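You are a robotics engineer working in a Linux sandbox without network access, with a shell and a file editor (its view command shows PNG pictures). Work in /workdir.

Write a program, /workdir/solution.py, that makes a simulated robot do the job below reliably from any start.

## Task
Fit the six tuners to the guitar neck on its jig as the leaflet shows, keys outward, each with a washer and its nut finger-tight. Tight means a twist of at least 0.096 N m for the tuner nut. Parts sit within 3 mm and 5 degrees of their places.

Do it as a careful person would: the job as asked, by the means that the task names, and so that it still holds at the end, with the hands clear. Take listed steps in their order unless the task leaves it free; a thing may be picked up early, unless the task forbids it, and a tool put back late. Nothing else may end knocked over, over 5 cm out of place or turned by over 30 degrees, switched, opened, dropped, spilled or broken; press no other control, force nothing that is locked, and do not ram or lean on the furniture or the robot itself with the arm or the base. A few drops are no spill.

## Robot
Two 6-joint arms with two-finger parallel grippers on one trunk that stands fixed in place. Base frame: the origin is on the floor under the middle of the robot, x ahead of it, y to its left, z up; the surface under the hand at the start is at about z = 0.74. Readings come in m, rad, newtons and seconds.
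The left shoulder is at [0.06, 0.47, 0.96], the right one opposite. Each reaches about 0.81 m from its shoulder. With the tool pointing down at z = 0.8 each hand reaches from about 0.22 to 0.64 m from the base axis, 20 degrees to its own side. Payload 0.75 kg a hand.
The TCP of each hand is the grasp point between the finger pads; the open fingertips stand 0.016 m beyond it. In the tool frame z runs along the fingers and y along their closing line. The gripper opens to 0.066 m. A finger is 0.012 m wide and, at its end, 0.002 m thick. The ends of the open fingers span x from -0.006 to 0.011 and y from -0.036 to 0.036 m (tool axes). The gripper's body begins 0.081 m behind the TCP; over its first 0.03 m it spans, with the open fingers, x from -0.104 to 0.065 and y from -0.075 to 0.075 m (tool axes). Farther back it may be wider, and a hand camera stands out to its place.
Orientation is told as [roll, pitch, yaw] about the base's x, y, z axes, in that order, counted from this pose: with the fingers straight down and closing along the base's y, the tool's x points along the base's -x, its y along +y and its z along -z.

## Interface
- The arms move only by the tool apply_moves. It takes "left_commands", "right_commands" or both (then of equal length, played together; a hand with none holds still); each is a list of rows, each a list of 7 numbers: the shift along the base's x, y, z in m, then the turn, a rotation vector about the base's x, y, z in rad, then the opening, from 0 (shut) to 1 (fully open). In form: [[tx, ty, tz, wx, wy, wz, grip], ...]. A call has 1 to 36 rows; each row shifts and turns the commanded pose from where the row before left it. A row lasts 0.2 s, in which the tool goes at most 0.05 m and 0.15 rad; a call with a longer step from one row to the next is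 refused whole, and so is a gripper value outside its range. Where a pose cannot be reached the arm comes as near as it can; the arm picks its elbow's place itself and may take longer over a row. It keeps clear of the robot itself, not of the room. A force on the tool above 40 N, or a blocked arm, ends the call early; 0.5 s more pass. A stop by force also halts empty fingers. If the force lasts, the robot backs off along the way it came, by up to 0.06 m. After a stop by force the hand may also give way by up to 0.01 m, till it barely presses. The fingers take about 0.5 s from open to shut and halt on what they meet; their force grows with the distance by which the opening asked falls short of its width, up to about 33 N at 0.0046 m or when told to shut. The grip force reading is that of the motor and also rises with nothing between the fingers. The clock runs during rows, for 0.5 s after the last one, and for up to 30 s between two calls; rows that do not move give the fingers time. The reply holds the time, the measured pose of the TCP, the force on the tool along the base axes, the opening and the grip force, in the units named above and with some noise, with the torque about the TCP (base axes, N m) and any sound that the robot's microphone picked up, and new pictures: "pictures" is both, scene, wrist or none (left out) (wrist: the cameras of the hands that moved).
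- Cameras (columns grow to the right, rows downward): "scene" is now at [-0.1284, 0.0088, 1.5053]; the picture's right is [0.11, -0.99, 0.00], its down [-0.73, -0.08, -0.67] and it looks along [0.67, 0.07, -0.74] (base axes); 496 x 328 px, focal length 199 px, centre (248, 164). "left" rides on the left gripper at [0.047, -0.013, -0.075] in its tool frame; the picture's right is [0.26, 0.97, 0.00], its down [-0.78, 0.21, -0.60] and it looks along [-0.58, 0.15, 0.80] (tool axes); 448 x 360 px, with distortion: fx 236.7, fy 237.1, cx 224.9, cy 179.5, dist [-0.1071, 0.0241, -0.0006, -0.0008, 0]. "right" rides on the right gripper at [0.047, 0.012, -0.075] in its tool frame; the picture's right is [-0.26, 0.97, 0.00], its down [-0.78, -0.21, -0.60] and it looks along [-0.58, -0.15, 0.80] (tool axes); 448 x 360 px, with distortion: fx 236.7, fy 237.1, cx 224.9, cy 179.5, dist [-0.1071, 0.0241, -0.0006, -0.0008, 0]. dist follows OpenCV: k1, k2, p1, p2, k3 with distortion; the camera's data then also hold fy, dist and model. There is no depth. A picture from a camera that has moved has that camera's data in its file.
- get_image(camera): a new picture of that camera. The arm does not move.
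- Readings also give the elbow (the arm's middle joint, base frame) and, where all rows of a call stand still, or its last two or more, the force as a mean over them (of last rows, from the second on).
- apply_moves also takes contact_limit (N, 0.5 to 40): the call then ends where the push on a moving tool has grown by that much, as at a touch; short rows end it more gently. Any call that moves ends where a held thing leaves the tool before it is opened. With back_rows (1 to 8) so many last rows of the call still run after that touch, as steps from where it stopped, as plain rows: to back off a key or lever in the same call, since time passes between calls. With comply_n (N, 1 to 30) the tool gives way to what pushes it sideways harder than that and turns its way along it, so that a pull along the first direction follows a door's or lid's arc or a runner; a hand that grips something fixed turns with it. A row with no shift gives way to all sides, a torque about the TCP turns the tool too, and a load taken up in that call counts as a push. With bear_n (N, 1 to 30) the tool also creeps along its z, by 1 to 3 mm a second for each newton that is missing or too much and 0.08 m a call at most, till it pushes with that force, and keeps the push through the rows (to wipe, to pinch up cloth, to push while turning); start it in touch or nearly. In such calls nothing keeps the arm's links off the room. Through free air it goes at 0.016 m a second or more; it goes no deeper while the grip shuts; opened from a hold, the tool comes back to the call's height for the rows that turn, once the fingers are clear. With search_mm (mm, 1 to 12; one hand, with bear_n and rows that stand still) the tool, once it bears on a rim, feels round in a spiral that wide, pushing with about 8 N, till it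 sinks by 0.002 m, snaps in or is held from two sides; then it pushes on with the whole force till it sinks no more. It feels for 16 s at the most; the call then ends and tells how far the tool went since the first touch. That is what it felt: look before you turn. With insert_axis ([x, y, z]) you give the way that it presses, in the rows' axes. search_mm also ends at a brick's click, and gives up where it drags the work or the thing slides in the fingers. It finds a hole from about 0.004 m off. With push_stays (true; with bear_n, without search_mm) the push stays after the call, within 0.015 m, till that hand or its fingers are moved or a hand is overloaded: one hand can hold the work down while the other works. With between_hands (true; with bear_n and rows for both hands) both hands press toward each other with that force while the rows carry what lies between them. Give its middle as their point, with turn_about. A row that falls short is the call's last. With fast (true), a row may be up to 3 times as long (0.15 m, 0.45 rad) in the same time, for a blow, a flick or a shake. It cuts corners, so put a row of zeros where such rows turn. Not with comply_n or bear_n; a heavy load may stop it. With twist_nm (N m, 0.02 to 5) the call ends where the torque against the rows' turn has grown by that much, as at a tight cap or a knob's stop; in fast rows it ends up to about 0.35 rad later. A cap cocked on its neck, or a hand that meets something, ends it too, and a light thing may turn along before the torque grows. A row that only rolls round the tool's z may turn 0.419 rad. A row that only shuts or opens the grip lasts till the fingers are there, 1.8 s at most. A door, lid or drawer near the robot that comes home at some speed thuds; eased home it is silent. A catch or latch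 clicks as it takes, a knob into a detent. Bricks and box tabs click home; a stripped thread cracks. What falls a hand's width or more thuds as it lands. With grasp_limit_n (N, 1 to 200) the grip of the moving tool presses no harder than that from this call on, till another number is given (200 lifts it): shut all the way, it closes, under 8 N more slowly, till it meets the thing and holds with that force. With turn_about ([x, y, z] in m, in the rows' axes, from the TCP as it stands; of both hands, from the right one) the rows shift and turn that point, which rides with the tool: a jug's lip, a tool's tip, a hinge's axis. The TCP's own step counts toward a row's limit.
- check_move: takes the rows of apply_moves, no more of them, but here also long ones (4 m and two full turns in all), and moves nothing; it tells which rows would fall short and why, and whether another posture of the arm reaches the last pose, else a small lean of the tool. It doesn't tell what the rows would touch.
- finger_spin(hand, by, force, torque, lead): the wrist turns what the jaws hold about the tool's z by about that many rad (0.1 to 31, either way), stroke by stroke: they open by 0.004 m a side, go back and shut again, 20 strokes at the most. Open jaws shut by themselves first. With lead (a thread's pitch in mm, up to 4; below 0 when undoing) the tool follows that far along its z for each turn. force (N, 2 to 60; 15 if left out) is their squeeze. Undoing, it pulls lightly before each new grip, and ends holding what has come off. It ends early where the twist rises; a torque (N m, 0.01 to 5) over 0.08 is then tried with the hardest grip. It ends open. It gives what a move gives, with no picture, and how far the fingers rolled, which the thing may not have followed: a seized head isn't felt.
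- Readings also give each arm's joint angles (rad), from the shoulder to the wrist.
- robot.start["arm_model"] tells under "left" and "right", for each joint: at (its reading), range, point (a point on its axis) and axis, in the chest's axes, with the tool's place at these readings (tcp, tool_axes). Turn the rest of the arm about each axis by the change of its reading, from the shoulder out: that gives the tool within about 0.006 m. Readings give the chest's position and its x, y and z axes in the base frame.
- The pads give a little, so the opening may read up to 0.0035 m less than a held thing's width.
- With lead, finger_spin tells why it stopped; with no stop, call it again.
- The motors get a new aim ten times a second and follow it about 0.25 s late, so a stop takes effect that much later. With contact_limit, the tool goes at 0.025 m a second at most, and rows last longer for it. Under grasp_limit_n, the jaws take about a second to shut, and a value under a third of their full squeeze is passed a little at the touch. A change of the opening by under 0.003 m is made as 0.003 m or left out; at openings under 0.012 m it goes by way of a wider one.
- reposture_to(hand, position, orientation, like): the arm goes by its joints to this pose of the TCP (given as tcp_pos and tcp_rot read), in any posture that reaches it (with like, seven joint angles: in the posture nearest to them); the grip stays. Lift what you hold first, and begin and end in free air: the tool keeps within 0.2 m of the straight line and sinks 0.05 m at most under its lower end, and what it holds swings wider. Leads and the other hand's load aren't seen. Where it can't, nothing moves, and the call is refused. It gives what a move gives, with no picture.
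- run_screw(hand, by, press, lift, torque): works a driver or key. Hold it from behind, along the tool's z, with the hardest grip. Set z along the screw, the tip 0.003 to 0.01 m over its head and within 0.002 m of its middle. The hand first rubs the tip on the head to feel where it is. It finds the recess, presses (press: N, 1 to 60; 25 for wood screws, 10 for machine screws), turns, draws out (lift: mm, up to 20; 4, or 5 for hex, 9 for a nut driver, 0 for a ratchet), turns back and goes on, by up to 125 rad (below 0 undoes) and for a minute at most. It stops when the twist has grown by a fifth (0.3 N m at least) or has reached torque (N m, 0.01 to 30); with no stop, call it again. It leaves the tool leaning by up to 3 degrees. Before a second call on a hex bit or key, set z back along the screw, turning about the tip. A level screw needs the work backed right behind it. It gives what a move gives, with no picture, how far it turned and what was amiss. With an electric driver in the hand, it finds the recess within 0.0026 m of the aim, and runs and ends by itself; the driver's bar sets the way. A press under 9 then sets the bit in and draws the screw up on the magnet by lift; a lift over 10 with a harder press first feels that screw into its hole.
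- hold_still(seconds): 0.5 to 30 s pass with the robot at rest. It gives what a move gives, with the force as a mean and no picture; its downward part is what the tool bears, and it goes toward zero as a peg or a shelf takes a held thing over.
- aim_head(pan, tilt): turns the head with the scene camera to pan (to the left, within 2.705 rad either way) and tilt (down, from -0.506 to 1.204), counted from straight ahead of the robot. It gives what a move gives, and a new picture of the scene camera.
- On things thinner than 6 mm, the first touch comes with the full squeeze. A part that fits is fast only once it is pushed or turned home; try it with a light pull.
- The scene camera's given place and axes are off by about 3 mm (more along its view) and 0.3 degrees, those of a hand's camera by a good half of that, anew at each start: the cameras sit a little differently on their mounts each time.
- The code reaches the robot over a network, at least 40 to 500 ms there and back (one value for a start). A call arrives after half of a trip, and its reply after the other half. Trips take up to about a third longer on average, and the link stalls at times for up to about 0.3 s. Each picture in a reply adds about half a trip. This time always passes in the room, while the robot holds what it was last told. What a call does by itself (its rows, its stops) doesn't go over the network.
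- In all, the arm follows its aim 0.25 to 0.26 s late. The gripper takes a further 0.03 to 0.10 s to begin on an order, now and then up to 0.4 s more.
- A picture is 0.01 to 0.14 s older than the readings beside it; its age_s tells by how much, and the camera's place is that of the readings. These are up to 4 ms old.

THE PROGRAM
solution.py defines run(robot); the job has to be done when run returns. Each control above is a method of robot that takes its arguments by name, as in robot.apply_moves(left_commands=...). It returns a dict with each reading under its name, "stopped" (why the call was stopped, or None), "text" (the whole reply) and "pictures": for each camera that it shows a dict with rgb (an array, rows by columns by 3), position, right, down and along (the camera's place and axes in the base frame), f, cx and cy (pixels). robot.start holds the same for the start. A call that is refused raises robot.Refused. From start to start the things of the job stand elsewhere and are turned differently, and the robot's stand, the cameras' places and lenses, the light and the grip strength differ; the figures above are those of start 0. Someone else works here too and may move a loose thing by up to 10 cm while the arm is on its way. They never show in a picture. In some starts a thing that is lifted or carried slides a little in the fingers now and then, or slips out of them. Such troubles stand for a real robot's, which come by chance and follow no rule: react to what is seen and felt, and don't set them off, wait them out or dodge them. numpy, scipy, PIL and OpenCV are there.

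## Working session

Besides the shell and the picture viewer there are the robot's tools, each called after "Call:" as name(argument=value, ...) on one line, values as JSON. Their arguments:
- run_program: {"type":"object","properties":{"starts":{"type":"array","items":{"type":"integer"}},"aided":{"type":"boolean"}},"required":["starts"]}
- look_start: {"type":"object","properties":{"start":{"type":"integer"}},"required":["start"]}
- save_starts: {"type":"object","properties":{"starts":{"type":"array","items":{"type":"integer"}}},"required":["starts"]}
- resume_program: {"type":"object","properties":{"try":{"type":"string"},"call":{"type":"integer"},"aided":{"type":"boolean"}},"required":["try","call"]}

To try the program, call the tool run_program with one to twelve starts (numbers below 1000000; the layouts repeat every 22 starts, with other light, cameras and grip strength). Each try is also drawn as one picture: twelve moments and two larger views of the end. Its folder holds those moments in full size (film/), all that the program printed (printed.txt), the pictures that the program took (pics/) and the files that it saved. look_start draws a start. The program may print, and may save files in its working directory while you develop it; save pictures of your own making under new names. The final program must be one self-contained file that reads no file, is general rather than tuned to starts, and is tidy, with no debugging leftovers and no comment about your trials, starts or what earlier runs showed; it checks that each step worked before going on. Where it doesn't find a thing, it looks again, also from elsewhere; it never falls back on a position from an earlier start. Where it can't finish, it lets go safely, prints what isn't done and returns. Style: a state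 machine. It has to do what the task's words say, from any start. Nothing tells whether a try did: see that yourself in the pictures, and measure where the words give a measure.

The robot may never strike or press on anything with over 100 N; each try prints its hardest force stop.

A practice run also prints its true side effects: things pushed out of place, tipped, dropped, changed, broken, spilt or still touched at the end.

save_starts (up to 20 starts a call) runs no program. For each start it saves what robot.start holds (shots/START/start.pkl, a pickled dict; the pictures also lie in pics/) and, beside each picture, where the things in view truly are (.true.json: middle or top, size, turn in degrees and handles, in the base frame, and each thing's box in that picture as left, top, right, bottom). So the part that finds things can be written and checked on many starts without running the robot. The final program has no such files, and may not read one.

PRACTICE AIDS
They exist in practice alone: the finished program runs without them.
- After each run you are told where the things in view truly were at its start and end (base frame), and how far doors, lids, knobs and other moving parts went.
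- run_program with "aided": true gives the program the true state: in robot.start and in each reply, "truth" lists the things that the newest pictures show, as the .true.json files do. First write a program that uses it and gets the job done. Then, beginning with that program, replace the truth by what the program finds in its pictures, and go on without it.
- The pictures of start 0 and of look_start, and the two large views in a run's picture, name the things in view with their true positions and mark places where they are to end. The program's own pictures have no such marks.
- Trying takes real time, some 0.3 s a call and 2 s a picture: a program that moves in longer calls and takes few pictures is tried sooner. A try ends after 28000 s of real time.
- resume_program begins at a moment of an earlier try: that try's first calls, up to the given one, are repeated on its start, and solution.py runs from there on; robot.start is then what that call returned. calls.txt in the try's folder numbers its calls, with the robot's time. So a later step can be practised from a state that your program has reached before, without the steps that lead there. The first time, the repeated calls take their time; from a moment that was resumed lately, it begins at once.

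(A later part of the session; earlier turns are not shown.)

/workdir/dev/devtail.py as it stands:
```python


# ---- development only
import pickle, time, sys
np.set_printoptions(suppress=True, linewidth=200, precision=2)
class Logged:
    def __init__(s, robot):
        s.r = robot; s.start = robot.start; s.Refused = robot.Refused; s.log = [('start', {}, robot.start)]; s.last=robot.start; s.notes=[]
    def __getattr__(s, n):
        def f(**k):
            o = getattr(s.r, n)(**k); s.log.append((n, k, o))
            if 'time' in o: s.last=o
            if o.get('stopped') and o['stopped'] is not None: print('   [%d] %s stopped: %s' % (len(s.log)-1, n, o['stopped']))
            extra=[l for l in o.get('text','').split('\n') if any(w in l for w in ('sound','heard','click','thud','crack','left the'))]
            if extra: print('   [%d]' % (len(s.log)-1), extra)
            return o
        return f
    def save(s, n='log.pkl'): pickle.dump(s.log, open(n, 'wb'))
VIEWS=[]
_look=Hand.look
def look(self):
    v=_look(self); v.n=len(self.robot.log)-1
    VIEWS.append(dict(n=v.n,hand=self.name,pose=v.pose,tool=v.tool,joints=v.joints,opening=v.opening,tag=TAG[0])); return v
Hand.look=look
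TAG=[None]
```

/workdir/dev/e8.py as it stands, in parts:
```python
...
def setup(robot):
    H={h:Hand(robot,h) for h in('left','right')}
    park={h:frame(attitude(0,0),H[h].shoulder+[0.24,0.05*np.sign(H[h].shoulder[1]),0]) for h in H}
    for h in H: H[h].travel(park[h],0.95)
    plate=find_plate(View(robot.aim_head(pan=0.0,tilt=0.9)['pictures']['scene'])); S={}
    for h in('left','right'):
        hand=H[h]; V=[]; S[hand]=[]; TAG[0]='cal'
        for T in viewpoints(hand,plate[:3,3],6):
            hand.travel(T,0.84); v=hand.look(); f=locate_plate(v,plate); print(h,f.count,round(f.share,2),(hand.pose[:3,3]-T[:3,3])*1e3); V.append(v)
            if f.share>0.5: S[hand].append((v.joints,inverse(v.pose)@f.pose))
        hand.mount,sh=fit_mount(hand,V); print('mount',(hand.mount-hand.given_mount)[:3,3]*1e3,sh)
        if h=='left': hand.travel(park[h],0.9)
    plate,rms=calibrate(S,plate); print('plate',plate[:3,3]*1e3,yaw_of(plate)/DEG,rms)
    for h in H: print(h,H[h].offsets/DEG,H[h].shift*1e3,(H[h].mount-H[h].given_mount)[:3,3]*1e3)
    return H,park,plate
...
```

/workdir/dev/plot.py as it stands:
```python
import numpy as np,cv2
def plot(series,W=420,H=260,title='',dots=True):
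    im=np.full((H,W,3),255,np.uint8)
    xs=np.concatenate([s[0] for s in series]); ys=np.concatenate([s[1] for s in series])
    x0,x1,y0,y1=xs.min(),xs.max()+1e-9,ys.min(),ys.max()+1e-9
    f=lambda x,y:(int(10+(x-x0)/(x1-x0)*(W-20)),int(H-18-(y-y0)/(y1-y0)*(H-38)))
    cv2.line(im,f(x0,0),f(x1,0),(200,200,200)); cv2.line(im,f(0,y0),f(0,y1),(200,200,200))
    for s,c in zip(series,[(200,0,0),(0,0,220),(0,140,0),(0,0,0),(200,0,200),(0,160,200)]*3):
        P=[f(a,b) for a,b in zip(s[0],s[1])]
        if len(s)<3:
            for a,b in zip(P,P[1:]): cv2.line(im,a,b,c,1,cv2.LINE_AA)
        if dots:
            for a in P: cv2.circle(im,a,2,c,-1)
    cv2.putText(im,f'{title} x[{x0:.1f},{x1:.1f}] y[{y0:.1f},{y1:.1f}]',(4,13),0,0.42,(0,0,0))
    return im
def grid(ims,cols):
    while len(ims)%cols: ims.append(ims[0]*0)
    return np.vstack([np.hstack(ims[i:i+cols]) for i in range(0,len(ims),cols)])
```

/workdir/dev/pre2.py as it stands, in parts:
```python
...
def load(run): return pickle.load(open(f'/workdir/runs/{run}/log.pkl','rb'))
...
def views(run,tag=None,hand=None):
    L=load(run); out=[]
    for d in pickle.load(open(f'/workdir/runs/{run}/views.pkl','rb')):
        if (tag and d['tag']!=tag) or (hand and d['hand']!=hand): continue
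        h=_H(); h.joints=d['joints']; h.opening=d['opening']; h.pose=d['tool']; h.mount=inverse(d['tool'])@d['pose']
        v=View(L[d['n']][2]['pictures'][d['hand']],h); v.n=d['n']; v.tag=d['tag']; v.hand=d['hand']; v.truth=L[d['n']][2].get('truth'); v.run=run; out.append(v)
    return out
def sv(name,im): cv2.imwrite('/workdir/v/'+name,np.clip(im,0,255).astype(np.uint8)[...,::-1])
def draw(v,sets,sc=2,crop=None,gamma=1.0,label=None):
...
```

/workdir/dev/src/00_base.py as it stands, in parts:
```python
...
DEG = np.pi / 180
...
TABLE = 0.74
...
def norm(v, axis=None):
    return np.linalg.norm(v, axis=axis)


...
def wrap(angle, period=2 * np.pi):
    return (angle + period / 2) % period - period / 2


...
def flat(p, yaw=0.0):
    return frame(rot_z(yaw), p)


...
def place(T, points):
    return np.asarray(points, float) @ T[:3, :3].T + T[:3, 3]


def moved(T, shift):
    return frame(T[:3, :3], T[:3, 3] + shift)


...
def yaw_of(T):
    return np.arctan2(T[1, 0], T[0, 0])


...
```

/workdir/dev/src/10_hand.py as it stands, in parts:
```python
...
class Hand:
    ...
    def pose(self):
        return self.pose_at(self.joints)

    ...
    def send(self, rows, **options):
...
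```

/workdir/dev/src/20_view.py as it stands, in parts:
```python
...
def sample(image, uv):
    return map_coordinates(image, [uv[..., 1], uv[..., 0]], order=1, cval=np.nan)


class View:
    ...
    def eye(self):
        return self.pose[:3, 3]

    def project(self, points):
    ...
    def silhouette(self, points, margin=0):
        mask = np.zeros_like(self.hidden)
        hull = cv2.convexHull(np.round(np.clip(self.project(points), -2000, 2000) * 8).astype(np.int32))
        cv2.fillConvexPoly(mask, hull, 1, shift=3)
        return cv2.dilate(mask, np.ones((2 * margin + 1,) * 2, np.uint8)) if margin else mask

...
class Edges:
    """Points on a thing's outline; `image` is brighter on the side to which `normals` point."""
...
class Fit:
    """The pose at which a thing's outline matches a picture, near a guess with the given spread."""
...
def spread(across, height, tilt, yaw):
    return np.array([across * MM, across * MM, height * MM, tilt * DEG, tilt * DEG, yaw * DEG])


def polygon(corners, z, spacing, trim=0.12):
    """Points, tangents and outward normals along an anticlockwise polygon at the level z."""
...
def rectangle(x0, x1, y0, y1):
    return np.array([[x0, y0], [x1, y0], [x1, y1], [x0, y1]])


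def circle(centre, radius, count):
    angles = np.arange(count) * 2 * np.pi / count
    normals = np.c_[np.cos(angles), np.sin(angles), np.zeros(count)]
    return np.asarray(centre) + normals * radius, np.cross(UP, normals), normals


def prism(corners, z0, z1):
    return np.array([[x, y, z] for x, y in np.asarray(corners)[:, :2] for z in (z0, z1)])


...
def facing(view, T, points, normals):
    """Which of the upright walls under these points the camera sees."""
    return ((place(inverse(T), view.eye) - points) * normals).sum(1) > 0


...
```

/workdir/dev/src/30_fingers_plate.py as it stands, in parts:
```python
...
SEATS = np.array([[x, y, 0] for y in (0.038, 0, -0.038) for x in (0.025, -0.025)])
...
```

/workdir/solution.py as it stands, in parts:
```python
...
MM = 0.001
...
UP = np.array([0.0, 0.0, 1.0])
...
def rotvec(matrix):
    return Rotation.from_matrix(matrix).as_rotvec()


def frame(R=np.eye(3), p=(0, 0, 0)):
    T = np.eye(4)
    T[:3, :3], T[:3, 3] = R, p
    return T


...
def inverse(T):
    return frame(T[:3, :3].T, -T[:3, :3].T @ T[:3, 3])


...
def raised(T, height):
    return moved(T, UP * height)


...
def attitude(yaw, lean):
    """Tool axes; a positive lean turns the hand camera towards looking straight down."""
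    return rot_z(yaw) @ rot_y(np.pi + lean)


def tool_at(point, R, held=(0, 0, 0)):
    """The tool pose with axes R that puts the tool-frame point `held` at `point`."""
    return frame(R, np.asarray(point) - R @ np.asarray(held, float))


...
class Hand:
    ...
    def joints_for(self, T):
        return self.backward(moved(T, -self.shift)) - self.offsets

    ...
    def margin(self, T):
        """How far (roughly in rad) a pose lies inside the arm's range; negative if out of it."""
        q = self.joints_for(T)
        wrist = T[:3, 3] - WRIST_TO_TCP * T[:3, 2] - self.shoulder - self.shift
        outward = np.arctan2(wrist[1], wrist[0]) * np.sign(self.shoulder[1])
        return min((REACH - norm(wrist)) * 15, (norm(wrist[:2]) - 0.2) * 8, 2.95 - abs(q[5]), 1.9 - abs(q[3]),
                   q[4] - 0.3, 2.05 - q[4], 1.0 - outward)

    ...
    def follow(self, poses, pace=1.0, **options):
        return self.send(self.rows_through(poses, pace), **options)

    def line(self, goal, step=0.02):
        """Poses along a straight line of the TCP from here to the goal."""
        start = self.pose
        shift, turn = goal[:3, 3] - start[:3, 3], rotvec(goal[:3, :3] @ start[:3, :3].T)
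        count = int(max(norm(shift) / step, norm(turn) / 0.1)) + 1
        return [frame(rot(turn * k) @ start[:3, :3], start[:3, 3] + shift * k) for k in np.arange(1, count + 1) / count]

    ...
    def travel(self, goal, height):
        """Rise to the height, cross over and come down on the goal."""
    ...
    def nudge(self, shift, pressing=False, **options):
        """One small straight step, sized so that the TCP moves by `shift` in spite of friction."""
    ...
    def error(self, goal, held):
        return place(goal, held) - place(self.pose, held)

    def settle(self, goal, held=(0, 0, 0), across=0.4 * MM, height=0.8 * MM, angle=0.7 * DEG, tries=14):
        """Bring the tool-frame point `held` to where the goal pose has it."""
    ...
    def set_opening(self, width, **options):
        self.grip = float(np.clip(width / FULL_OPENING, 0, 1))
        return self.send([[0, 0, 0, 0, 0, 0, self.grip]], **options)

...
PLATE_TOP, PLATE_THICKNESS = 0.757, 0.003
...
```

View /workdir/v/t.png

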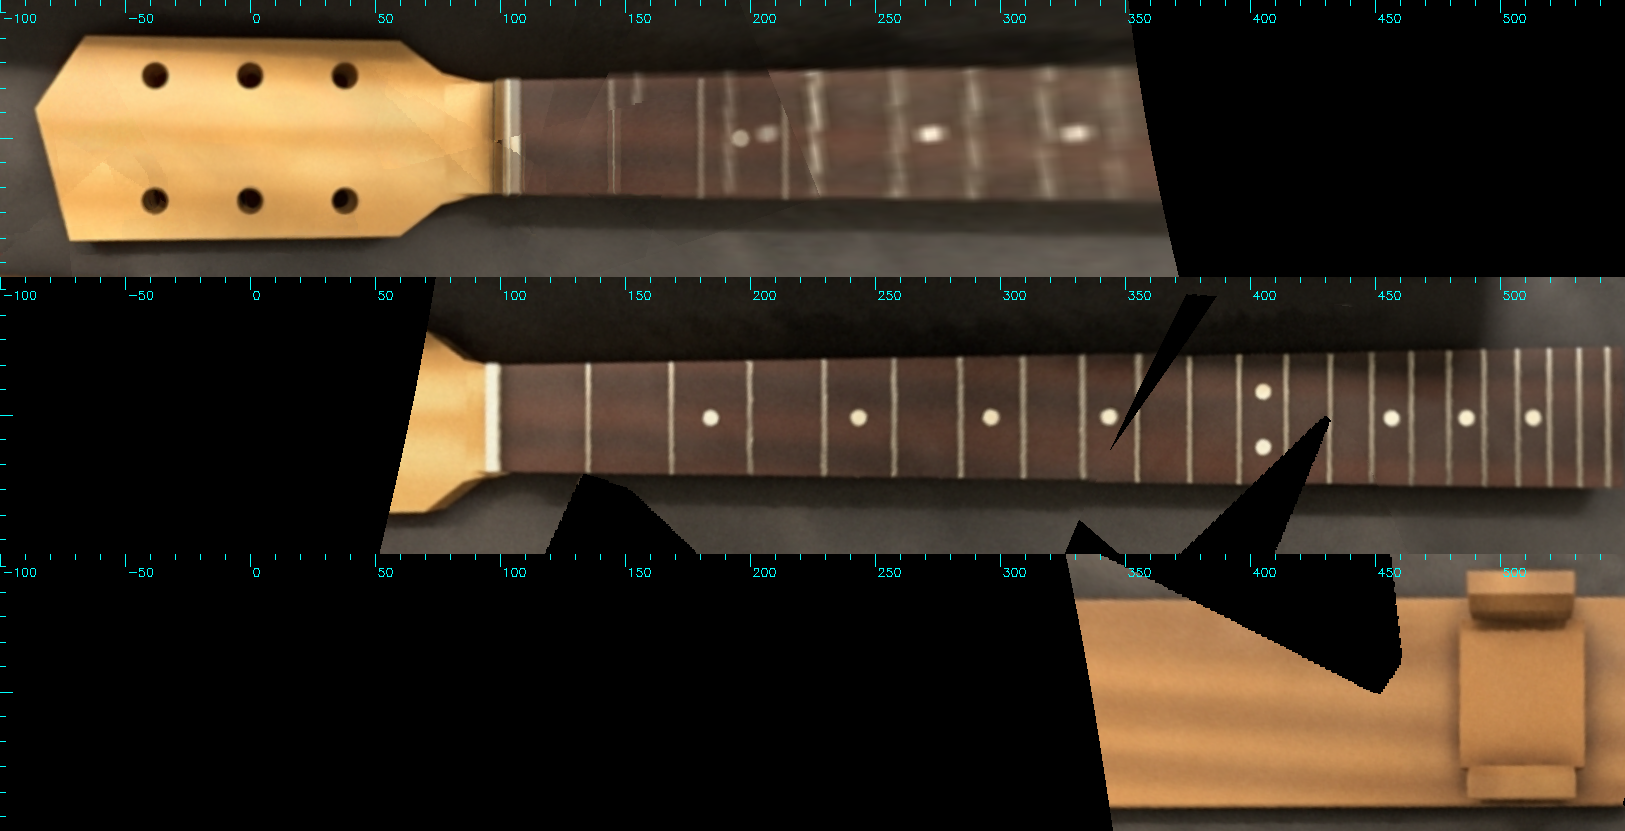

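```bash
cd /workdir/dev
python3 - <<'E'
import json,glob,numpy as np,cv2
im=np.full((760,1500,3),255,np.uint8)
f=lambda p:(int(750-p[1]*1000),int(900-p[0]*1000))
for s in range(20):
    T=json.load(open(glob.glob(f'/workdir/shots/{s}/pics/*scene.true.json')[0])) if glob.glob(f'/workdir/shots/{s}/pics/*scene.true.json') else json.load(open(glob.glob(f'/workdir/shots/{s}/**/*scene*.true.json',recursive=True)[0]))
    T=T if isinstance(T,list) else T.get('things',T)
    for t in T:
        c=t.get('centre') or t.get('top'); n=t['name']
        col={'tuner':(0,0,255),'tuner nut':(0,180,220),'fibre washer':(0,0,0),'guitar neck':(0,140,0)}.get(n)
        if s==0: print(n,end='; ')
        if col: cv2.circle(im,f(c),3,col,-1)
        if n in('tuner','guitar neck'): cv2.putText(im,str(s),f(c),0,0.4,col)
for y in(0.47,-0.47): cv2.circle(im,f((0.06,y)),595,(200,200,200)); cv2.circle(im,f((0.06,y)),720,(220,220,220))
for x in np.arange(0.2,0.9,0.1): cv2.putText(im,'%.1f'%x,f((x,0.74)),0,0.4,(0,0,0))
for y in np.arange(-0.7,0.71,0.1): cv2.putText(im,'%.1f'%y,f((0.15,y)),0,0.4,(0,0,0))
cv2.imwrite('/workdir/v/t.png',im[150:,200:])
E
```

```text
guitar neck; tuner; tuner; fibre washer; tuner; fibre washer; tuner; fibre washer; tuner; fibre washer; tuner; fibre washer; tuner nut; tuner nut; tuner nut; tuner nut; 
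```

View /workdir/v/t.png

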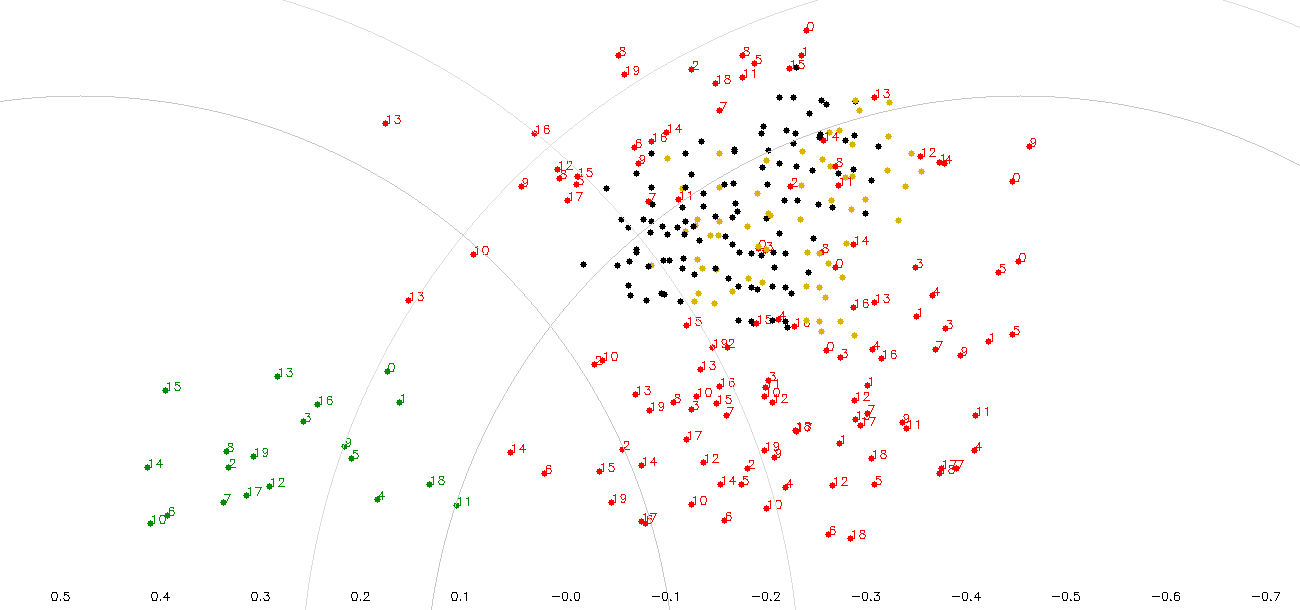

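```bash
cd /workdir/dev; cat > src/40_tuner.py <<'E'
# ---------------------------------------------------------------- the tuners
# A tuner's frame stands at the foot of its post, with the key along +x.

BODY, BODY_TOP = rectangle(-0.0096, 0.0098, -0.0103, 0.0103), 0.0112
BUSH_RADIUS, BUSH_TOP, POST_RADIUS, POST_TOP = 0.0049, 0.033, 0.003, 0.0433
KEY_MIDDLE, KEY_BOTTOM, KEY_TOP = 0.0309, 0.0062, 0.0102
KEY = np.array([[KEY_MIDDLE + 0.0082 * np.sign(c) * abs(c) ** 0.725, 0.0105 * np.sign(s) * abs(s) ** 0.725]
                for c, s in circle((0, 0, 0), 1, 28)[0][:, :2]])


def cylinder(radius, z0, z1):
    return prism(circle((0, 0, 0), radius, 12)[0], z0, z1)


def in_sight(view, T, points, solids, margin=1):
    """Which of the points lie clear of the solids' outlines in the picture."""
    cover = sum(view.silhouette(place(T, solid), margin) for solid in solids).astype(np.float32)
    return sample(cover, view.project(place(T, points))) < 0.01


def tuner_outline(view, T):
    points, tangents, normals = polygon(KEY, KEY_TOP, 1, 0.25)
    wall = facing(view, T, points, normals)
    points[wall, 2] = KEY_BOTTOM
    parts = [((points, tangents, normals), ~wall, 1.0), ((points, tangents, normals), wall, 0.15),
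             (polygon(BODY, BODY_TOP, 0.0015), True, 0.6)]
    solids = [cylinder(BUSH_RADIUS, BODY_TOP, BUSH_TOP), cylinder(POST_RADIUS, BUSH_TOP, POST_TOP),
              prism(rectangle(0.01, 0.0225, -0.002, 0.002), 0.007, 0.011)]
    edges = []
    for (points, tangents, normals), chosen, weight in parts:
        keep = chosen & in_sight(view, T, points, solids)
        edges.append(Edges(view.blue, points[keep], tangents[keep], -normals[keep], 10, weight))
    return edges


def creaminess(view, T):
    """How much yellower than the metal body the place of the key looks."""
    def tint(points, z):
        uv = view.project(place(T, np.c_[points, np.full(len(points), z)]))
        return np.median(np.nan_to_num(sample(view.green, uv) / (sample(view.blue, uv) + 1), nan=1))

    return tint((KEY + [KEY_MIDDLE, 0]) / 2, KEY_TOP) / tint(BODY * 0.75, BODY_TOP)


def tuner_near(view, guess, across=6, yaw=12):
    return Fit(view, tuner_outline, guess, spread(across, 1.0, 0.3, yaw), (6, 4, 2.5, 1.5, 1.5))


def find_tuners(view, level=TABLE):
    """Fits of the upright tuners that a hand picture shows well."""
    step, half = 0.0015, 0.3
    below = flat([*view.eye[:2], level + KEY_TOP])
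    plan = view.plan(view.blue, below, (half, half), step)
    light = np.log(np.nan_to_num(plan, nan=np.nanmedian(plan)) + 8).astype(np.float32)
    disc = cv2.getStructuringElement(cv2.MORPH_ELLIPSE, (9, 9))
    solid = cv2.morphologyEx(light, cv2.MORPH_OPEN, disc)
    raised_spots = cv2.morphologyEx(solid, cv2.MORPH_TOPHAT, cv2.getStructuringElement(cv2.MORPH_ELLIPSE, (19, 19)))
    _, _, stats, centres = cv2.connectedComponentsWithStats((raised_spots > 0.35).astype(np.uint8))
    probes = np.array([[x, y, BODY_TOP] for x in (-0.007, 0, 0.007) for y in (-0.008, 0.008)]
                      + [[x, 0, KEY_TOP] for x in (0.013, 0.016, 0.019)])
    gaps = np.array([[x, y, KEY_TOP] for x in (0.014, 0.018) for y in (-0.009, -0.006, 0.006, 0.009)])
    fits = []
    for area, centre in zip(stats[1:, 4] * step ** 2, centres[1:]):
        key = place(below, [*(centre[::-1] * step - half), -KEY_TOP])
        if not 1.5e-4 < area < 6e-4 or norm(key[:2] - view.eye[:2]) > 1.6 * (view.eye[2] - level):
            continue

        def contrast(T):
            on, off = (np.nan_to_num(sample(view.blue, view.project(place(T, p)))) for p in (probes, gaps))
            return np.sqrt(on).mean() - np.sqrt(off).mean()

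        guess = max((flat(key, yaw) @ flat([-KEY_MIDDLE, 0, 0]) for yaw in np.arange(0, 360, 5) * DEG), key=contrast)
        fit = Fit(view, tuner_outline, guess, spread(4, 1.0, 0.3, 10), (3, 2.5, 1.5, 1.5))
        if fit.share > 0.65 and fit.count > 45 and creaminess(view, fit.pose) > 1.06:
            fits.append(fit)
    return fits
E
cat > c8.py <<'E'
from pre2 import *
import time
run=sys.argv[1]; t0=time.time(); seen=[]
for v in views(run):
    for f in find_tuners(v):
        c=place(f.pose,[0.0145,0,0]); tr=[t for t in v.truth if t['name']=='tuner']; t=min(tr,key=lambda t:norm(c[:2]-t['centre'][:2])) if tr else dict(centre=[0,0],yaw=0)
        print(v.n,v.tag,'d %.0f'%(norm(c-v.eye)*1e3),f.count,round(f.share,2),round(creaminess(v,f.pose),2),f.pose[:3,3]*1e3,(c[:2]-t['centre'][:2])*1e3,round(wrap(yaw_of(f.pose)/DEG-t['yaw']+90,360),1))
print(time.time()-t0)
E
python3 c8.py 011_start7
```

```text
26 cal d 317 60 0.85 1.16 [549.71 -76.49 739.73] [-10.34  12.13] 1.3
33 tuner d 228 63 0.81 1.14 [ 286.34 -397.85  739.77] [-2.47 -4.66] 2.0
33 tuner d 209 61 0.76 1.17 [ 347.58 -313.81  739.72] [-1.68 -4.55] 1.3
33 tuner d 171 86 0.99 1.13 [ 385.26 -388.87  739.34] [-1.37 -5.82] -0.7
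48 tuner d 155 89 0.99 1.13 [ 385.46 -389.47  739.68] [-1.16 -6.31] -0.3
57 tuner d 158 74 0.89 1.11 [ 385.28 -389.28  740.  ] [-1.31 -5.94] 0.4
62 tuner d 174 73 0.88 1.08 [ 385.38 -389.27  740.33] [-1.22 -5.97] 0.3
77 tuner d 218 71 0.87 1.1 [ 288.14 -398.48  739.61] [-1.29 -4.93] -0.8
77 tuner d 196 61 0.73 1.09 [ 348.43 -313.73  740.46] [-0.77 -4.56] 1.7
77 tuner d 178 95 1.0 1.06 [ 385.56 -388.65  739.66] [-1.07 -5.62] -0.8
81 tuner d 163 74 0.88 1.12 [ 385.86 -388.49  739.69] [-0.79 -5.58] -1.3
90 tuner d 185 59 0.71 1.15 [ 348.26 -313.6   740.2 ] [-0.94 -4.42] 1.7
90 tuner d 157 87 0.99 1.16 [ 385.78 -388.74  739.57] [-0.84 -5.62] -0.5
105 tuner d 168 90 1.0 1.13 [ 385.68 -388.75  739.72] [-0.94 -5.67] -0.6
119 tuner d 232 66 0.85 1.15 [ 286.42 -398.01  740.07] [-2.37 -4.83] 2.1
119 tuner d 172 74 0.9 1.08 [ 385.22 -389.32  739.53] [-1.4  -6.19] -0.4
129 tray d 229 61 0.71 1.13 [ 325.51 -171.14  739.66] [-0.04 -6.13] -0.3
144 tray d 204 77 1.0 1.14 [ 385.82 -388.07  740.11] [-0.85 -5.31] -1.9
154 tray d 212 77 0.9 1.07 [ 349.67 -314.57  740.83] [ 0.12 -4.84] -0.9
154 tray d 318 65 0.86 1.16 [ 638.46 -162.26  740.39] [ 1.37 -7.46] 2.6
160 tray d 205 83 0.99 1.07 [ 349.81 -314.63  740.92] [ 0.28 -4.94] -0.7
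163 tray d 211 54 0.92 1.07 [ 348.83 -315.23  740.23] [-0.6 -5.7] 0.0
7.315730333328247
```

```bash
cd /workdir/dev; cat > f1.py <<'E'
def camera_at(hand,target,dist,near=None,tilt=0.0):
    c=[]
    for yaw in np.arange(0,360,10)*DEG:
        for lean in (37,25,12,0,-15):
            R=attitude(yaw,lean*DEG); T=tool_at(target,R,hand.mount[:3,3]+hand.mount[:3,2]*dist)
            if hand.margin(T)>0.1: c.append((abs(lean-37)/40+0.1*abs(hand.joints_for(T)[5]-hand.joints[5]),T))
    return min(c,key=lambda a:a[0])[1]
def tru(hand,p,name='tuner'):
    t=min([t for t in hand.robot.log[-1][2]['truth'] if t['name']==name],key=lambda t:norm(np.array(t['centre'][:2])-p[:2])); return t['centre'],t['yaw'],t['tilt'],t['foot_top_z']
def st(hand,goal,held): r=hand.reply; return 'e',hand.error(goal,held)*1e3,'F',np.array(r[hand.name+'_ft_force']),'op %.1f'%(hand.opening*1e3),r[hand.name+'_grasp_force']
@dev
def run(robot):
    H,park,plate=setup(robot); hand=H['right']; L=H['left']
    TAG[0]='side'
    hand.travel(frame(attitude(0,0),[0.40,-0.12,0.90]),0.9); pickle.dump(hand.pose,open('side.pkl','wb'))
    L.travel(frame(attitude(-90*DEG,-50*DEG),[0.40,0.10,0.95]),0.95); L.look(); L.travel(park['left'],0.95)
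    tun=sorted([np.array(t['centre']) for t in robot.start['truth'] if t['name']=='tuner'],key=lambda c:abs(norm(c[:2]-hand.shoulder[:2])-0.37))
    G=np.array([0.003,0,0.008]); free=list(range(6))
    for c,h in zip(tun[:4],(0.027,0.027,0.022,0.027)):
        TAG[0]='find'; hand.set_opening(0.066); hand.travel(camera_at(hand,c,0.17),0.84); v=hand.look(); T=min(find_tuners(v),key=lambda f:norm(f.pose[:2,3]-c[:2])).pose
        T=flat([*T[:2,3],TABLE],yaw_of(T)); cands=[]
        for s in free:
            S=plate@flat(SEATS[s]-UP*PLATE_THICKNESS,0 if SEATS[s][0]>0 else np.pi)
            for yaw in np.arange(0,360,10)*DEG:
                for lean in (0,):
                    g=tool_at([0,0,h],attitude(yaw,lean*DEG),G); m=min(hand.margin(T@g),hand.margin(S@g),hand.margin(raised(S@g,0.06)))
                    if m>0.05: cands.append((-abs(abs(np.sin(yaw))-1)+min(m,0.3)-0.01*s,s,S,g))
        _,s,S,g=max(cands,key=lambda a:a[0]); free.remove(s); print('seat',s,'az',yaw_of(g)/DEG)
        TAG[0]='pick'; hand.set_opening(0.03); hand.travel(raised(T@g,0.025),0.84); v=hand.look(); f=tuner_near(v,T); print('near',f.count,f.share,(f.pose-T)[:3,3]*1e3); T=flat([*f.pose[:2,3],TABLE],yaw_of(f.pose))
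        hand.follow(hand.line(T@g,0.008)); print(hand.settle(T@g,G),*st(hand,T@g,G)); hand.look(); hand.set_opening(0); print(*st(hand,T@g,G))
        TAG[0]='held0'; v=hand.look(); f=tuner_near(v,T); print('closed',f.count,f.share,(f.pose-T)[:3,3]*1e3,(yaw_of(f.pose)-yaw_of(T))/DEG,tru(hand,c)); held=inverse(hand.pose)@f.pose; print('  g err',(g@held)[:3,3]*1e3,rotvec((g@held)[:3,:3])/DEG)
        hand.travel(raised(S@inverse(held),0.010),0.84); TAG[0]='held'; v=hand.look(); f=Fit(v,tuner_outline,hand.pose@held,spread(2,2,3,5)); d=inverse(hand.pose@held)@f.pose; print('held',f.count,f.share,d[:3,3]*1e3,rotvec(d[:3,:3])/DEG,tru(hand,S[:3,3]))
        pf=Fit(v,plate_outline,plate,spread(2,2,0.5,0.5)); d=inverse(plate)@pf.pose; print('plate',pf.count,pf.share,d[:3,3]*1e3,rotvec(d[:3,:3])/DEG)
        goal=d; goal=pf.pose@inverse(plate)@S@inverse(held); foot=held[:3,3]
        print(hand.settle(raised(goal,0.005),foot,across=0.25*MM),*st(hand,goal,foot),rotvec(goal[:3,:3]@hand.pose[:3,:3].T)/DEG); hand.look()
        for k in range(8):
            e=hand.error(goal,foot); hand.nudge(np.r_[e[:2]*0.8,-0.001]); print('   ',*st(hand,goal,foot))
            if hand.error(goal,foot)[2]>-0.0003: break
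        TAG[0]='down'; hand.look(); print(tru(hand,S[:3,3])); hand.set_opening(0.025); hand.follow(hand.line(raised(hand.pose,0.04))); TAG[0]='seated'; v=hand.look(); print('after',tru(hand,S[:3,3]))
        f=Fit(v,tuner_outline,S,spread(2,2,5,5)); d=inverse(S)@f.pose; print('seated',f.count,f.share,d[:3,3]*1e3,rotvec(d[:3,:3])/DEG)
E
cat > b.sh <<'E'
#!/bin/bash
cd /workdir/dev; cat src/*.py devtail.py "$@" > ../solution.py; python3 -m py_compile ../solution.py
E
chmod +x b.sh; sed -i "s/print(h,f.count,round(f.share,2),(hand.pose\[:3,3\]-T\[:3,3\])\*1e3); //" e8.py; ./b.sh e8.py f1.py
```

```text
(no output)
```

Call:
run_program(starts=[7], aided=true)

```text
start 7: the program ran to its end; ended at 259 s after 178 calls; force stops 0; side effects: none; picture: runs/012_start7/film.png
truly, at the start (base frame, m): guitar neck middle [0.248, 0.327, 0.754], turned -87.0 degrees; tuner middle [0.549, -0.098, 0.762], turned -51.0 degrees; fibre washer middle [0.427, -0.203, 0.761], turned -97.0 degrees; tuner middle [0.401, -0.385, 0.762], turned 83.0 degrees; fibre washer middle [0.461, -0.207, 0.761], turned -97.0 degrees; tuner middle [0.337, -0.317, 0.762], turned -59.0 degrees; fibre washer middle [0.495, -0.211, 0.761], turned -97.0 degrees; tuner middle [0.335, -0.176, 0.762], turned 41.0 degrees; fibre washer middle [0.423, -0.237, 0.761], turned -97.0 degrees; tuner middle [0.64, -0.169, 0.762], turned 9.0 degrees; fibre washer middle [0.457, -0.241, 0.761], turned -97.0 degrees; tuner middle [0.282, -0.406, 0.762], turned -30.0 degrees; tuner nut middle [0.419, -0.271, 0.763], turned -97.0 degrees; tuner nut middle [0.453, -0.275, 0.763], turned -97.0 degrees; tuner nut middle [0.487, -0.278, 0.763], turned -97.0 degrees; tuner nut middle [0.415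, -0.304, 0.763], turned -97.0 degrees
truly, at the end (base frame, m): guitar neck middle [0.248, 0.327, 0.754], turned -87.0 degrees; tuner middle [0.549, -0.098, 0.762], turned -51.0 degrees; fibre washer middle [0.427, -0.203, 0.761], turned -97.0 degrees; tuner middle [0.352, 0.005, 0.773], turned -92.0 degrees; fibre washer middle [0.461, -0.207, 0.761], turned -97.0 degrees; tuner middle [0.432, -0.072, 0.774], turned 90.0 degrees; fibre washer middle [0.495, -0.211, 0.761], turned -97.0 degrees; tuner middle [0.432, -0.032, 0.775], turned 89.0 degrees; fibre washer middle [0.423, -0.237, 0.761], turned -97.0 degrees; tuner middle [0.64, -0.169, 0.762], turned 9.0 degrees; fibre washer middle [0.457, -0.241, 0.761], turned -97.0 degrees; tuner middle [0.354, -0.034, 0.774], turned -90.0 degrees; fibre washer middle [0.491, -0.245, 0.761], turned -97.0 degrees; tuner nut middle [0.419, -0.271, 0.763], turned -97.0 degrees; tuner nut middle [0.453, -0.275, 0.763], turned -97.0 degrees; tuner nut middle [0.487, -0.278, 0.763], turned -97.0 degrees
13.3  2.8] op 8.1 22.7
    e [-0.65 -1.1  -1.45] F [10.8 12.8  2.4] op 8.1 22.7
    e [-0.61 -0.98 -1.54] F [10.6 14.   1.8] op 8.1 23.1
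([0.432, -0.035, 0.777], 89.0, 4, [0.755, 0.799])
after ([0.432, -0.032, 0.775], 89.0, 12, [0.752, 0.798])
seated 60 0.9375 [-0.63 -0.07  0.48] [-3.9   0.09 -0.55]
seat 3 az -90.00000000000001
near 53 0.7794117647058824 [-0.31  0.67  0.68]
True e [0.21 0.2  0.65] F [0.9 1.3 3.6] op 29.8 0.1
e [-0.73  0.48  1.07] F [1.  1.2 5. ] op 8.1 23.4
closed 38 0.8444444444444444 [ 0.01 -0.34  0.42] 0.21816190914394015 ([0.337, -0.317, 0.762], -59.0, 0, [0.74, 0.783])
  g err [ 0.41 -1.07  1.67] [-0.12 -0.04  0.01]
held 27 0.6 [-0.17 -0.36  0.15] [ 0.11 -0.35  0.57] ([0.354, -0.035, 0.783], -90.0, 0, [0.761, 0.804])
plate 57 0.5229357798165137 [ 0.25 -0.28  0.16] [ 0.02 -0.02  0.02]
False e [-0.12 -0.76 -5.78] F [ 1.9  2.4 -0.4] op 8.1 22.6 [ 0.95 -0.89 -0.42]
    e [ 0.16 -2.48 -5.69] F [4.5 5.1 0.3] op 8.1 23.2
    e [ 0.88 -1.07 -4.48] F [ 6.3  8.4 -1.5] op 8.1 23.4
    e [ 0.32  0.72 -2.88] F [4.6 7.1 0.5] op 8.1 23.4
    e [ 0.24  0.25 -2.49] F [8.2 9.7 2.6] op 8.1 22.8
    e [ 0.24  0.05 -2.39] F [2.8 4.5 5.1] op 8.1 23.4
    e [ 0.03 -1.47 -1.58] F [3.4 5.5 5.5] op 8.1 23.2
    e [ 0.44 -1.83 -1.08] F [-1.4  1.   4.2] op 8.1 22.9
    e [ 0.54 -2.13 -0.67] F [0.2 3.2 2.7] op 8.1 22.5
([0.354, -0.033, 0.776], -89.0, 5, [0.753, 0.799])
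after ([0.354, -0.034, 0.774], -90.0, 0, [0.752, 0.795])
seated 64 0.7441860465116279 [-0.84  0.05 -0.58] [ 1.06 -0.26 -0.23]
seat 4 az -90.00000000000001
near 52 0.7222222222222222 [0.3  0.21 0.96]
True e [-0.04 -0.03 -0.51] F [-6.  -4.   2.6] op 30.4 0.1
e [-0.32 -0.22 -0.11] F [-6.7 -3.1  2.5] op 8.1 22.9
closed 42 0.8571428571428571 [0.43 0.24 0.83] 0.1366330849050455 ([0.337, -0.317, 0.762], -59.0, 0, [0.74, 0.783])
  g err [ 0.08 -1.04  0.78] [-0.11  0.64 -0.38]
held 38 0.7755102040816326 [ 0.2  -0.28 -0.13] [0.79 0.12 0.82] ([0.433, -0.072, 0.784], 90.0, 1, [0.762, 0.806])
plate 71 0.5819672131147541 [-0.43  0.44 -0.18] [-0.01  0.06 -0.04]
True e [-0.06 -0.18 -5.02] F [ 6.3  6.1 -1.5] op 8.1 23.1 [ 1.03 -0.67 -0.29]
    e [ 0.03 -0.08 -2.32] F [ -7.9 -10.2   2.9] op 8.1 23.2
    e [-0.44 -0.52 -2.11] F [3.8 3.7 1.2] op 8.1 23.1
    e [-0.2  -0.15 -0.92] F [6.  6.3 0. ] op 8.1 23.2
    e [-0.31 -0.33  0.4 ] F [ 4.8  4.7 -0.2] op 8.1 23.1
([0.432, -0.072, 0.774], 90.0, 1, [0.752, 0.795])
after ([0.432, -0.072, 0.774], 90.0, 0, [0.752, 0.795])
seated 68 0.8 [-0.98  0.15 -0.38] [2.51 1.96 0.63]
```

```bash
cd /workdir/dev; head -36 ../runs/012_start7/printed.txt | tail -32; cat > c9.py <<'E'
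from pre2 import *
R='012_start7'; V=views(R,'side'); T=pickle.load(open(f'/workdir/runs/{R}/side.pkl','rb'))
g=np.array([[x,0,z] for x in np.arange(-120,81,20) for z in np.arange(-200,21,20)])*MM
a=draw(V[0],[place(T,g),place(T,[[0,0,0],[0.047,0,-0.075]])],2)
ims=[draw(v,[],2,(place(v.tool,[0,0,0.02]),90),label=f'{v.n} {v.tag}') for v in views(R) if v.tag in('held0','held','down','seated')]
sv('t.png',np.hstack([a,grid(ims[4:8],2)]))
E
python3 c9.py
```

```text
right [ 0.3   0.12 -0.07 -2.33  0.6   3.02] [-0.12 -0.59 -0.17] [-2.52 -2.63  1.15]
seat 1 az -90.00000000000001
near 67 0.8701298701298701 [-0.45 -0.54 -0.39]
True e [ 0.32  0.09 -0.1 ] F [ 6.1  1.9 -3.5] op 30.1 0.1
e [ 0.79  0.76 -0.04] F [ 3.4  1.  -0.3] op 8.1 22.8
closed 44 0.9777777777777777 [-1.27 -0.26 -0.17] 0.2905001373998125 ([0.4, -0.385, 0.762], 83.0, 0, [0.74, 0.783])
  g err [ 0.98  1.57 -0.15] [ 0.58 -1.    0.74]
held 28 0.6222222222222222 [-0.39 -0.1   0.27] [ 0.05 -0.27 -0.79] ([0.356, 0.005, 0.784], -91.0, 1, [0.762, 0.806])
plate 92 0.7540983606557377 [ 0.17 -0.4  -0.06] [ 0.02  0.03 -0.01]
True e [-0.15 -0.   -5.03] F [-3.7 -6.4 -1.6] op 8.1 22.3 [ 0.06 -0.25  0.03]
    e [-0.66 -0.85 -5.01] F [ 8.2 12.5 -2.3] op 8.1 23.1
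    e [-0.56 -0.85 -5.02] F [ 4.4  6.  -2.6] op 8.1 22.8
    e [ 0.57  0.88 -2.63] F [11.5 15.7 -4.4] op 8.1 23.4
    e [-0.2  -0.21 -2.42] F [ 8.4 11.6 -2.8] op 8.1 23.1
    e [-0.26 -0.29 -2.22] F [ 9.8 13.2 -0.1] op 8.1 23.3
    e [-0.14 -0.36 -2.22] F [ 3.4  4.6 -0.7] op 8.1 22.6
    e [-0.37 -0.7  -2.12] F [ 8.  12.8  1.1] op 8.1 22.8
    e [-0.37 -0.7  -2.12] F [ 7.9 11.9  1.2] op 8.1 22.9
([0.355, 0.003, 0.777], -91.0, 1, [0.755, 0.799])
after ([0.352, 0.005, 0.773], -92.0, 11, [0.747, 0.799])
seated 63 0.7590361445783133 [-1.81  0.68 -1.19] [-0.63  7.63 -2.92]
seat 2 az -90.00000000000001
near 63 0.875 [0.36 0.15 0.48]
True e [0.21 0.06 0.31] F [-6.3 -6.9  2.7] op 29.8 0.2
e [-0.96  0.8  -0.03] F [-3.6 -6.   1.4] op 8.1 23.4
closed 39 0.8478260869565217 [ 1.78 -0.96  0.25] -0.19890325678775733 ([0.336, -0.178, 0.762], 41.0, 0, [0.74, 0.783])
  g err [0.59 0.99 0.35] [ 0.72  0.38 -0.23]
held 40 0.851063829787234 [-0.05 -0.51  0.12] [ 0.32 -0.39  0.97] ([0.43, -0.034, 0.783], 90.0, 1, [0.762, 0.805])
plate 70 0.603448275862069 [-0.51  0.29  0.11] [-0.04  0.19 -0.02]
True e [ 0.1   0.04 -5.19] F [-10.  -11.9   0.8] op 8.1 22.9 [ 0.61 -1.01  0.33]
    e [-2.51  0.13 -5.58] F [3.2 4.8 0.7] op 8.1 23.0
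    e [-0.34  2.01 -2.6 ] F [ 9.  10.4 -1.3] op 8.1 23.1
```

View /workdir/v/t.png

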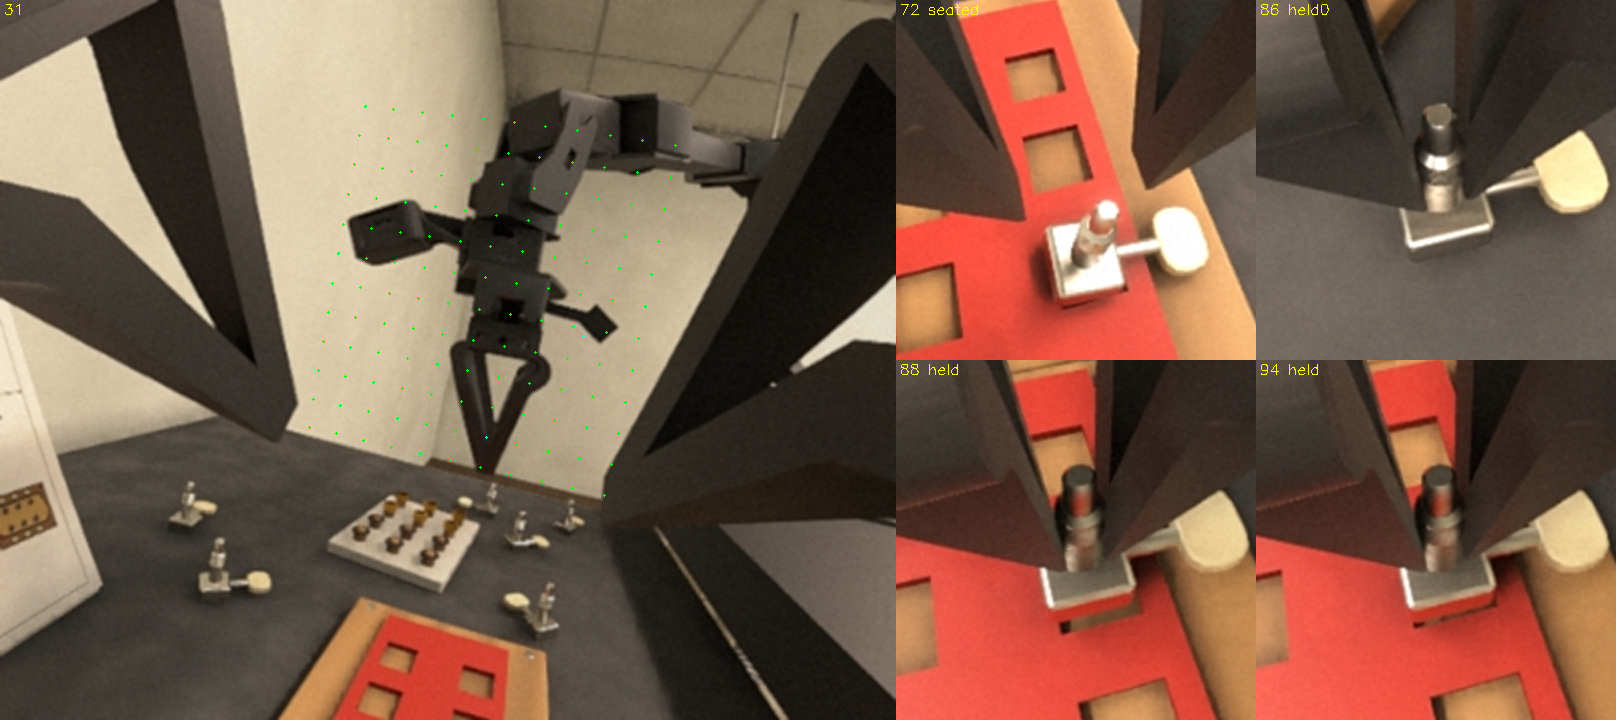

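```bash
cd /workdir/dev
sed -n '1,/^@dev/p' f1.py | head -n -1 > h1.py; cat > f2.py <<'E'
@dev
def run(robot):
    H,park,plate=setup(robot); hand=H['right']; L=H['left']; rng=np.random.default_rng(1)
    tun=sorted([np.array(t['centre']) for t in robot.start['truth'] if t['name']=='tuner'],key=lambda c:abs(norm(c[:2]-hand.shoulder[:2])-0.37))
    G=np.array([0.003,0,0.006]); free=list(range(6))
    for c,h in zip(tun[:3],(0.027,0.027,0.027)):
        TAG[0]='find'; hand.set_opening(0.066); hand.travel(camera_at(hand,c,0.17),0.84); v=hand.look(); T=min(find_tuners(v),key=lambda f:norm(f.pose[:2,3]-c[:2])).pose
        T=flat([*T[:2,3],TABLE],yaw_of(T)); cands=[]
        for s in free:
            S=plate@flat(SEATS[s]-UP*0.004,0 if SEATS[s][0]>0 else np.pi)
            for yaw in np.arange(0,360,10)*DEG:
                for lean in (0,):
                    g=tool_at([0,0,h],attitude(yaw,lean*DEG),G); m=min(hand.margin(T@g),hand.margin(S@g),hand.margin(raised(S@g,0.06)))
                    if m>0.05: cands.append((np.cos(yaw)*(1 if len(free)%2 else -1)+min(m,0.3)-0.01*s,s,S,g))
        _,s,S,g=max(cands,key=lambda a:a[0]); free.remove(s); print('seat',s,'az',yaw_of(g)/DEG)
        TAG[0]='pick'; hand.set_opening(0.03); hand.travel(raised(T@g,0.025),0.84); v=hand.look(); f=tuner_near(v,T); T=flat([*f.pose[:2,3],TABLE],yaw_of(f.pose))
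        hand.follow(hand.line(T@g,0.008)); hand.settle(T@g,G); hand.look(); hand.set_opening(0)
        TAG[0]='held0'; v=hand.look(); f=tuner_near(v,T); held=inverse(hand.pose)@f.pose
        for k in range(4):
            hand.travel(raised(S@inverse(held),0.010),0.84 if k==0 else 0.8); TAG[0]='held'; v=hand.look(); f=Fit(v,tuner_outline,hand.pose@held,spread(2,2,3,5)); d=inverse(hand.pose@held)@f.pose; print(' held',f.count,round(f.share,2),d[:3,3]*1e3,rotvec(d[:3,:3])/DEG,tru(hand,S[:3,3])[1:3])
            pf=Fit(v,plate_outline,plate,spread(2,2,0.5,0.5))
            goal=pf.pose@inverse(plate)@S@inverse(held); foot=held[:3,3]; off=np.r_[rng.uniform(-1.5,1.5,2)*MM,0]
            hand.settle(moved(raised(goal,0.005),off),foot,across=0.6*MM); t0=hand.reply['time']; print('  from',hand.error(goal,foot)*1e3,rotvec(goal[:3,:3]@hand.pose[:3,:3].T)/DEG)
            r=hand.send([[0,0,0,0,0,0,0]]*3,bear_n=4+2*(k%2),search_mm=3); hand.slack*=0; print('  ',[l for l in r['text'].split('\n') if not l.startswith(('left','right','time','chest','head'))],round(r['time']-t0,1))
            TAG[0]='down'; hand.look(); print('  ',*st(hand,goal,foot),tru(hand,S[:3,3]))
        hand.set_opening(0.025); hand.follow(hand.line(raised(hand.pose,0.04))); TAG[0]='seated'; v=hand.look(); print('after',tru(hand,S[:3,3]))
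E
sed -i "s/print('mount',(hand.mount-hand.given_mount)\[:3,3\]\*1e3,sh)//; /for h in H: print(h,H\[h\].offsets/d" e8.py; ./b.sh e8.py h1.py f2.py
```

```text
(no output)
```

Call:
run_program(starts=[7], aided=true)

```text
start 7: the program crashed; ended at 75 s after 31 calls; force stops 0; side effects: none; picture: runs/013_start7/film.png
truly, at the start (base frame, m): guitar neck middle [0.248, 0.327, 0.754], turned -87.0 degrees; tuner middle [0.549, -0.098, 0.762], turned -51.0 degrees; fibre washer middle [0.427, -0.203, 0.761], turned -97.0 degrees; tuner middle [0.401, -0.385, 0.762], turned 83.0 degrees; fibre washer middle [0.461, -0.207, 0.761], turned -97.0 degrees; tuner middle [0.337, -0.317, 0.762], turned -59.0 degrees; fibre washer middle [0.495, -0.211, 0.761], turned -97.0 degrees; tuner middle [0.335, -0.176, 0.762], turned 41.0 degrees; fibre washer middle [0.423, -0.237, 0.761], turned -97.0 degrees; tuner middle [0.64, -0.169, 0.762], turned 9.0 degrees; fibre washer middle [0.457, -0.241, 0.761], turned -97.0 degrees; tuner middle [0.282, -0.406, 0.762], turned -30.0 degrees; tuner nut middle [0.419, -0.271, 0.763], turned -97.0 degrees; tuner nut middle [0.453, -0.275, 0.763], turned -97.0 degrees; tuner nut middle [0.487, -0.278, 0.763], turned -97.0 degrees; tuner nut middle [0.415, -0.304, 0.763], turned -97.0 degrees
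truly, at the end (base frame, m): guitar neck middle [0.248, 0.327, 0.754], turned -87.0 degrees; tuner middle [0.549, -0.098, 0.762], turned -51.0 degrees; fibre washer middle [0.427, -0.203, 0.761], turned -97.0 degrees; tuner middle [0.401, -0.385, 0.762], turned 83.0 degrees; fibre washer middle [0.461, -0.207, 0.761], turned -97.0 degrees; tuner middle [0.337, -0.317, 0.762], turned -59.0 degrees; tuner middle [0.335, -0.176, 0.762], turned 41.0 degrees; fibre washer middle [0.423, -0.237, 0.761], turned -97.0 degrees; tuner middle [0.64, -0.169, 0.762], turned 9.0 degrees; fibre washer middle [0.457, -0.241, 0.761], turned -97.0 degrees; tuner middle [0.282, -0.406, 0.762], turned -30.0 degrees; fibre washer middle [0.491, -0.245, 0.761], turned -97.0 degrees; tuner nut middle [0.419, -0.271, 0.763], turned -97.0 degrees; tuner nut middle [0.453, -0.275, 0.763], turned -97.0 degrees; tuner nut middle [0.487, -0.278, 0.763], turned -97.0 degrees; tuner nut middle [0.415, -0.304, 0.763], turned -97.0 degrees
plate [394.65 -40.14 757.  ] -0.39864150003836935 0.7355252166783846
Traceback (most recent call last):
  File "solution.py", line 705, in run
    try: f(robot)
         ~^^^^^^^
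  File "solution.py", line 724, in run
    TAG[0]='find'; hand.set_opening(0.066); hand.travel(camera_at(hand,c,0.17),0.84); v=hand.look(); T=min(find_tuners(v),key=lambda f:norm(f.pose[:2,3]-c[:2])).pose
                                                                                                       ~~~^^^^^^^^^^^^^^^^^^^^^^^^^^^^^^^^^^^^^^^^^^^^^^^^^^^^^^
ValueError: min() iterable argument is empty
```

```bash
cd /workdir/runs; head -c 5000 $(ls -d 0* | tail -1)/printed.txt
```

```text
plate [394.65 -40.14 757.  ] -0.39864150003836935 0.7355252166783846
Traceback (most recent call last):
  File "solution.py", line 705, in run
    try: f(robot)
         ~^^^^^^^
  File "solution.py", line 724, in run
    TAG[0]='find'; hand.set_opening(0.066); hand.travel(camera_at(hand,c,0.17),0.84); v=hand.look(); T=min(find_tuners(v),key=lambda f:norm(f.pose[:2,3]-c[:2])).pose
                                                                                                       ~~~^^^^^^^^^^^^^^^^^^^^^^^^^^^^^^^^^^^^^^^^^^^^^^^^^^^^^^
ValueError: min() iterable argument is empty
```

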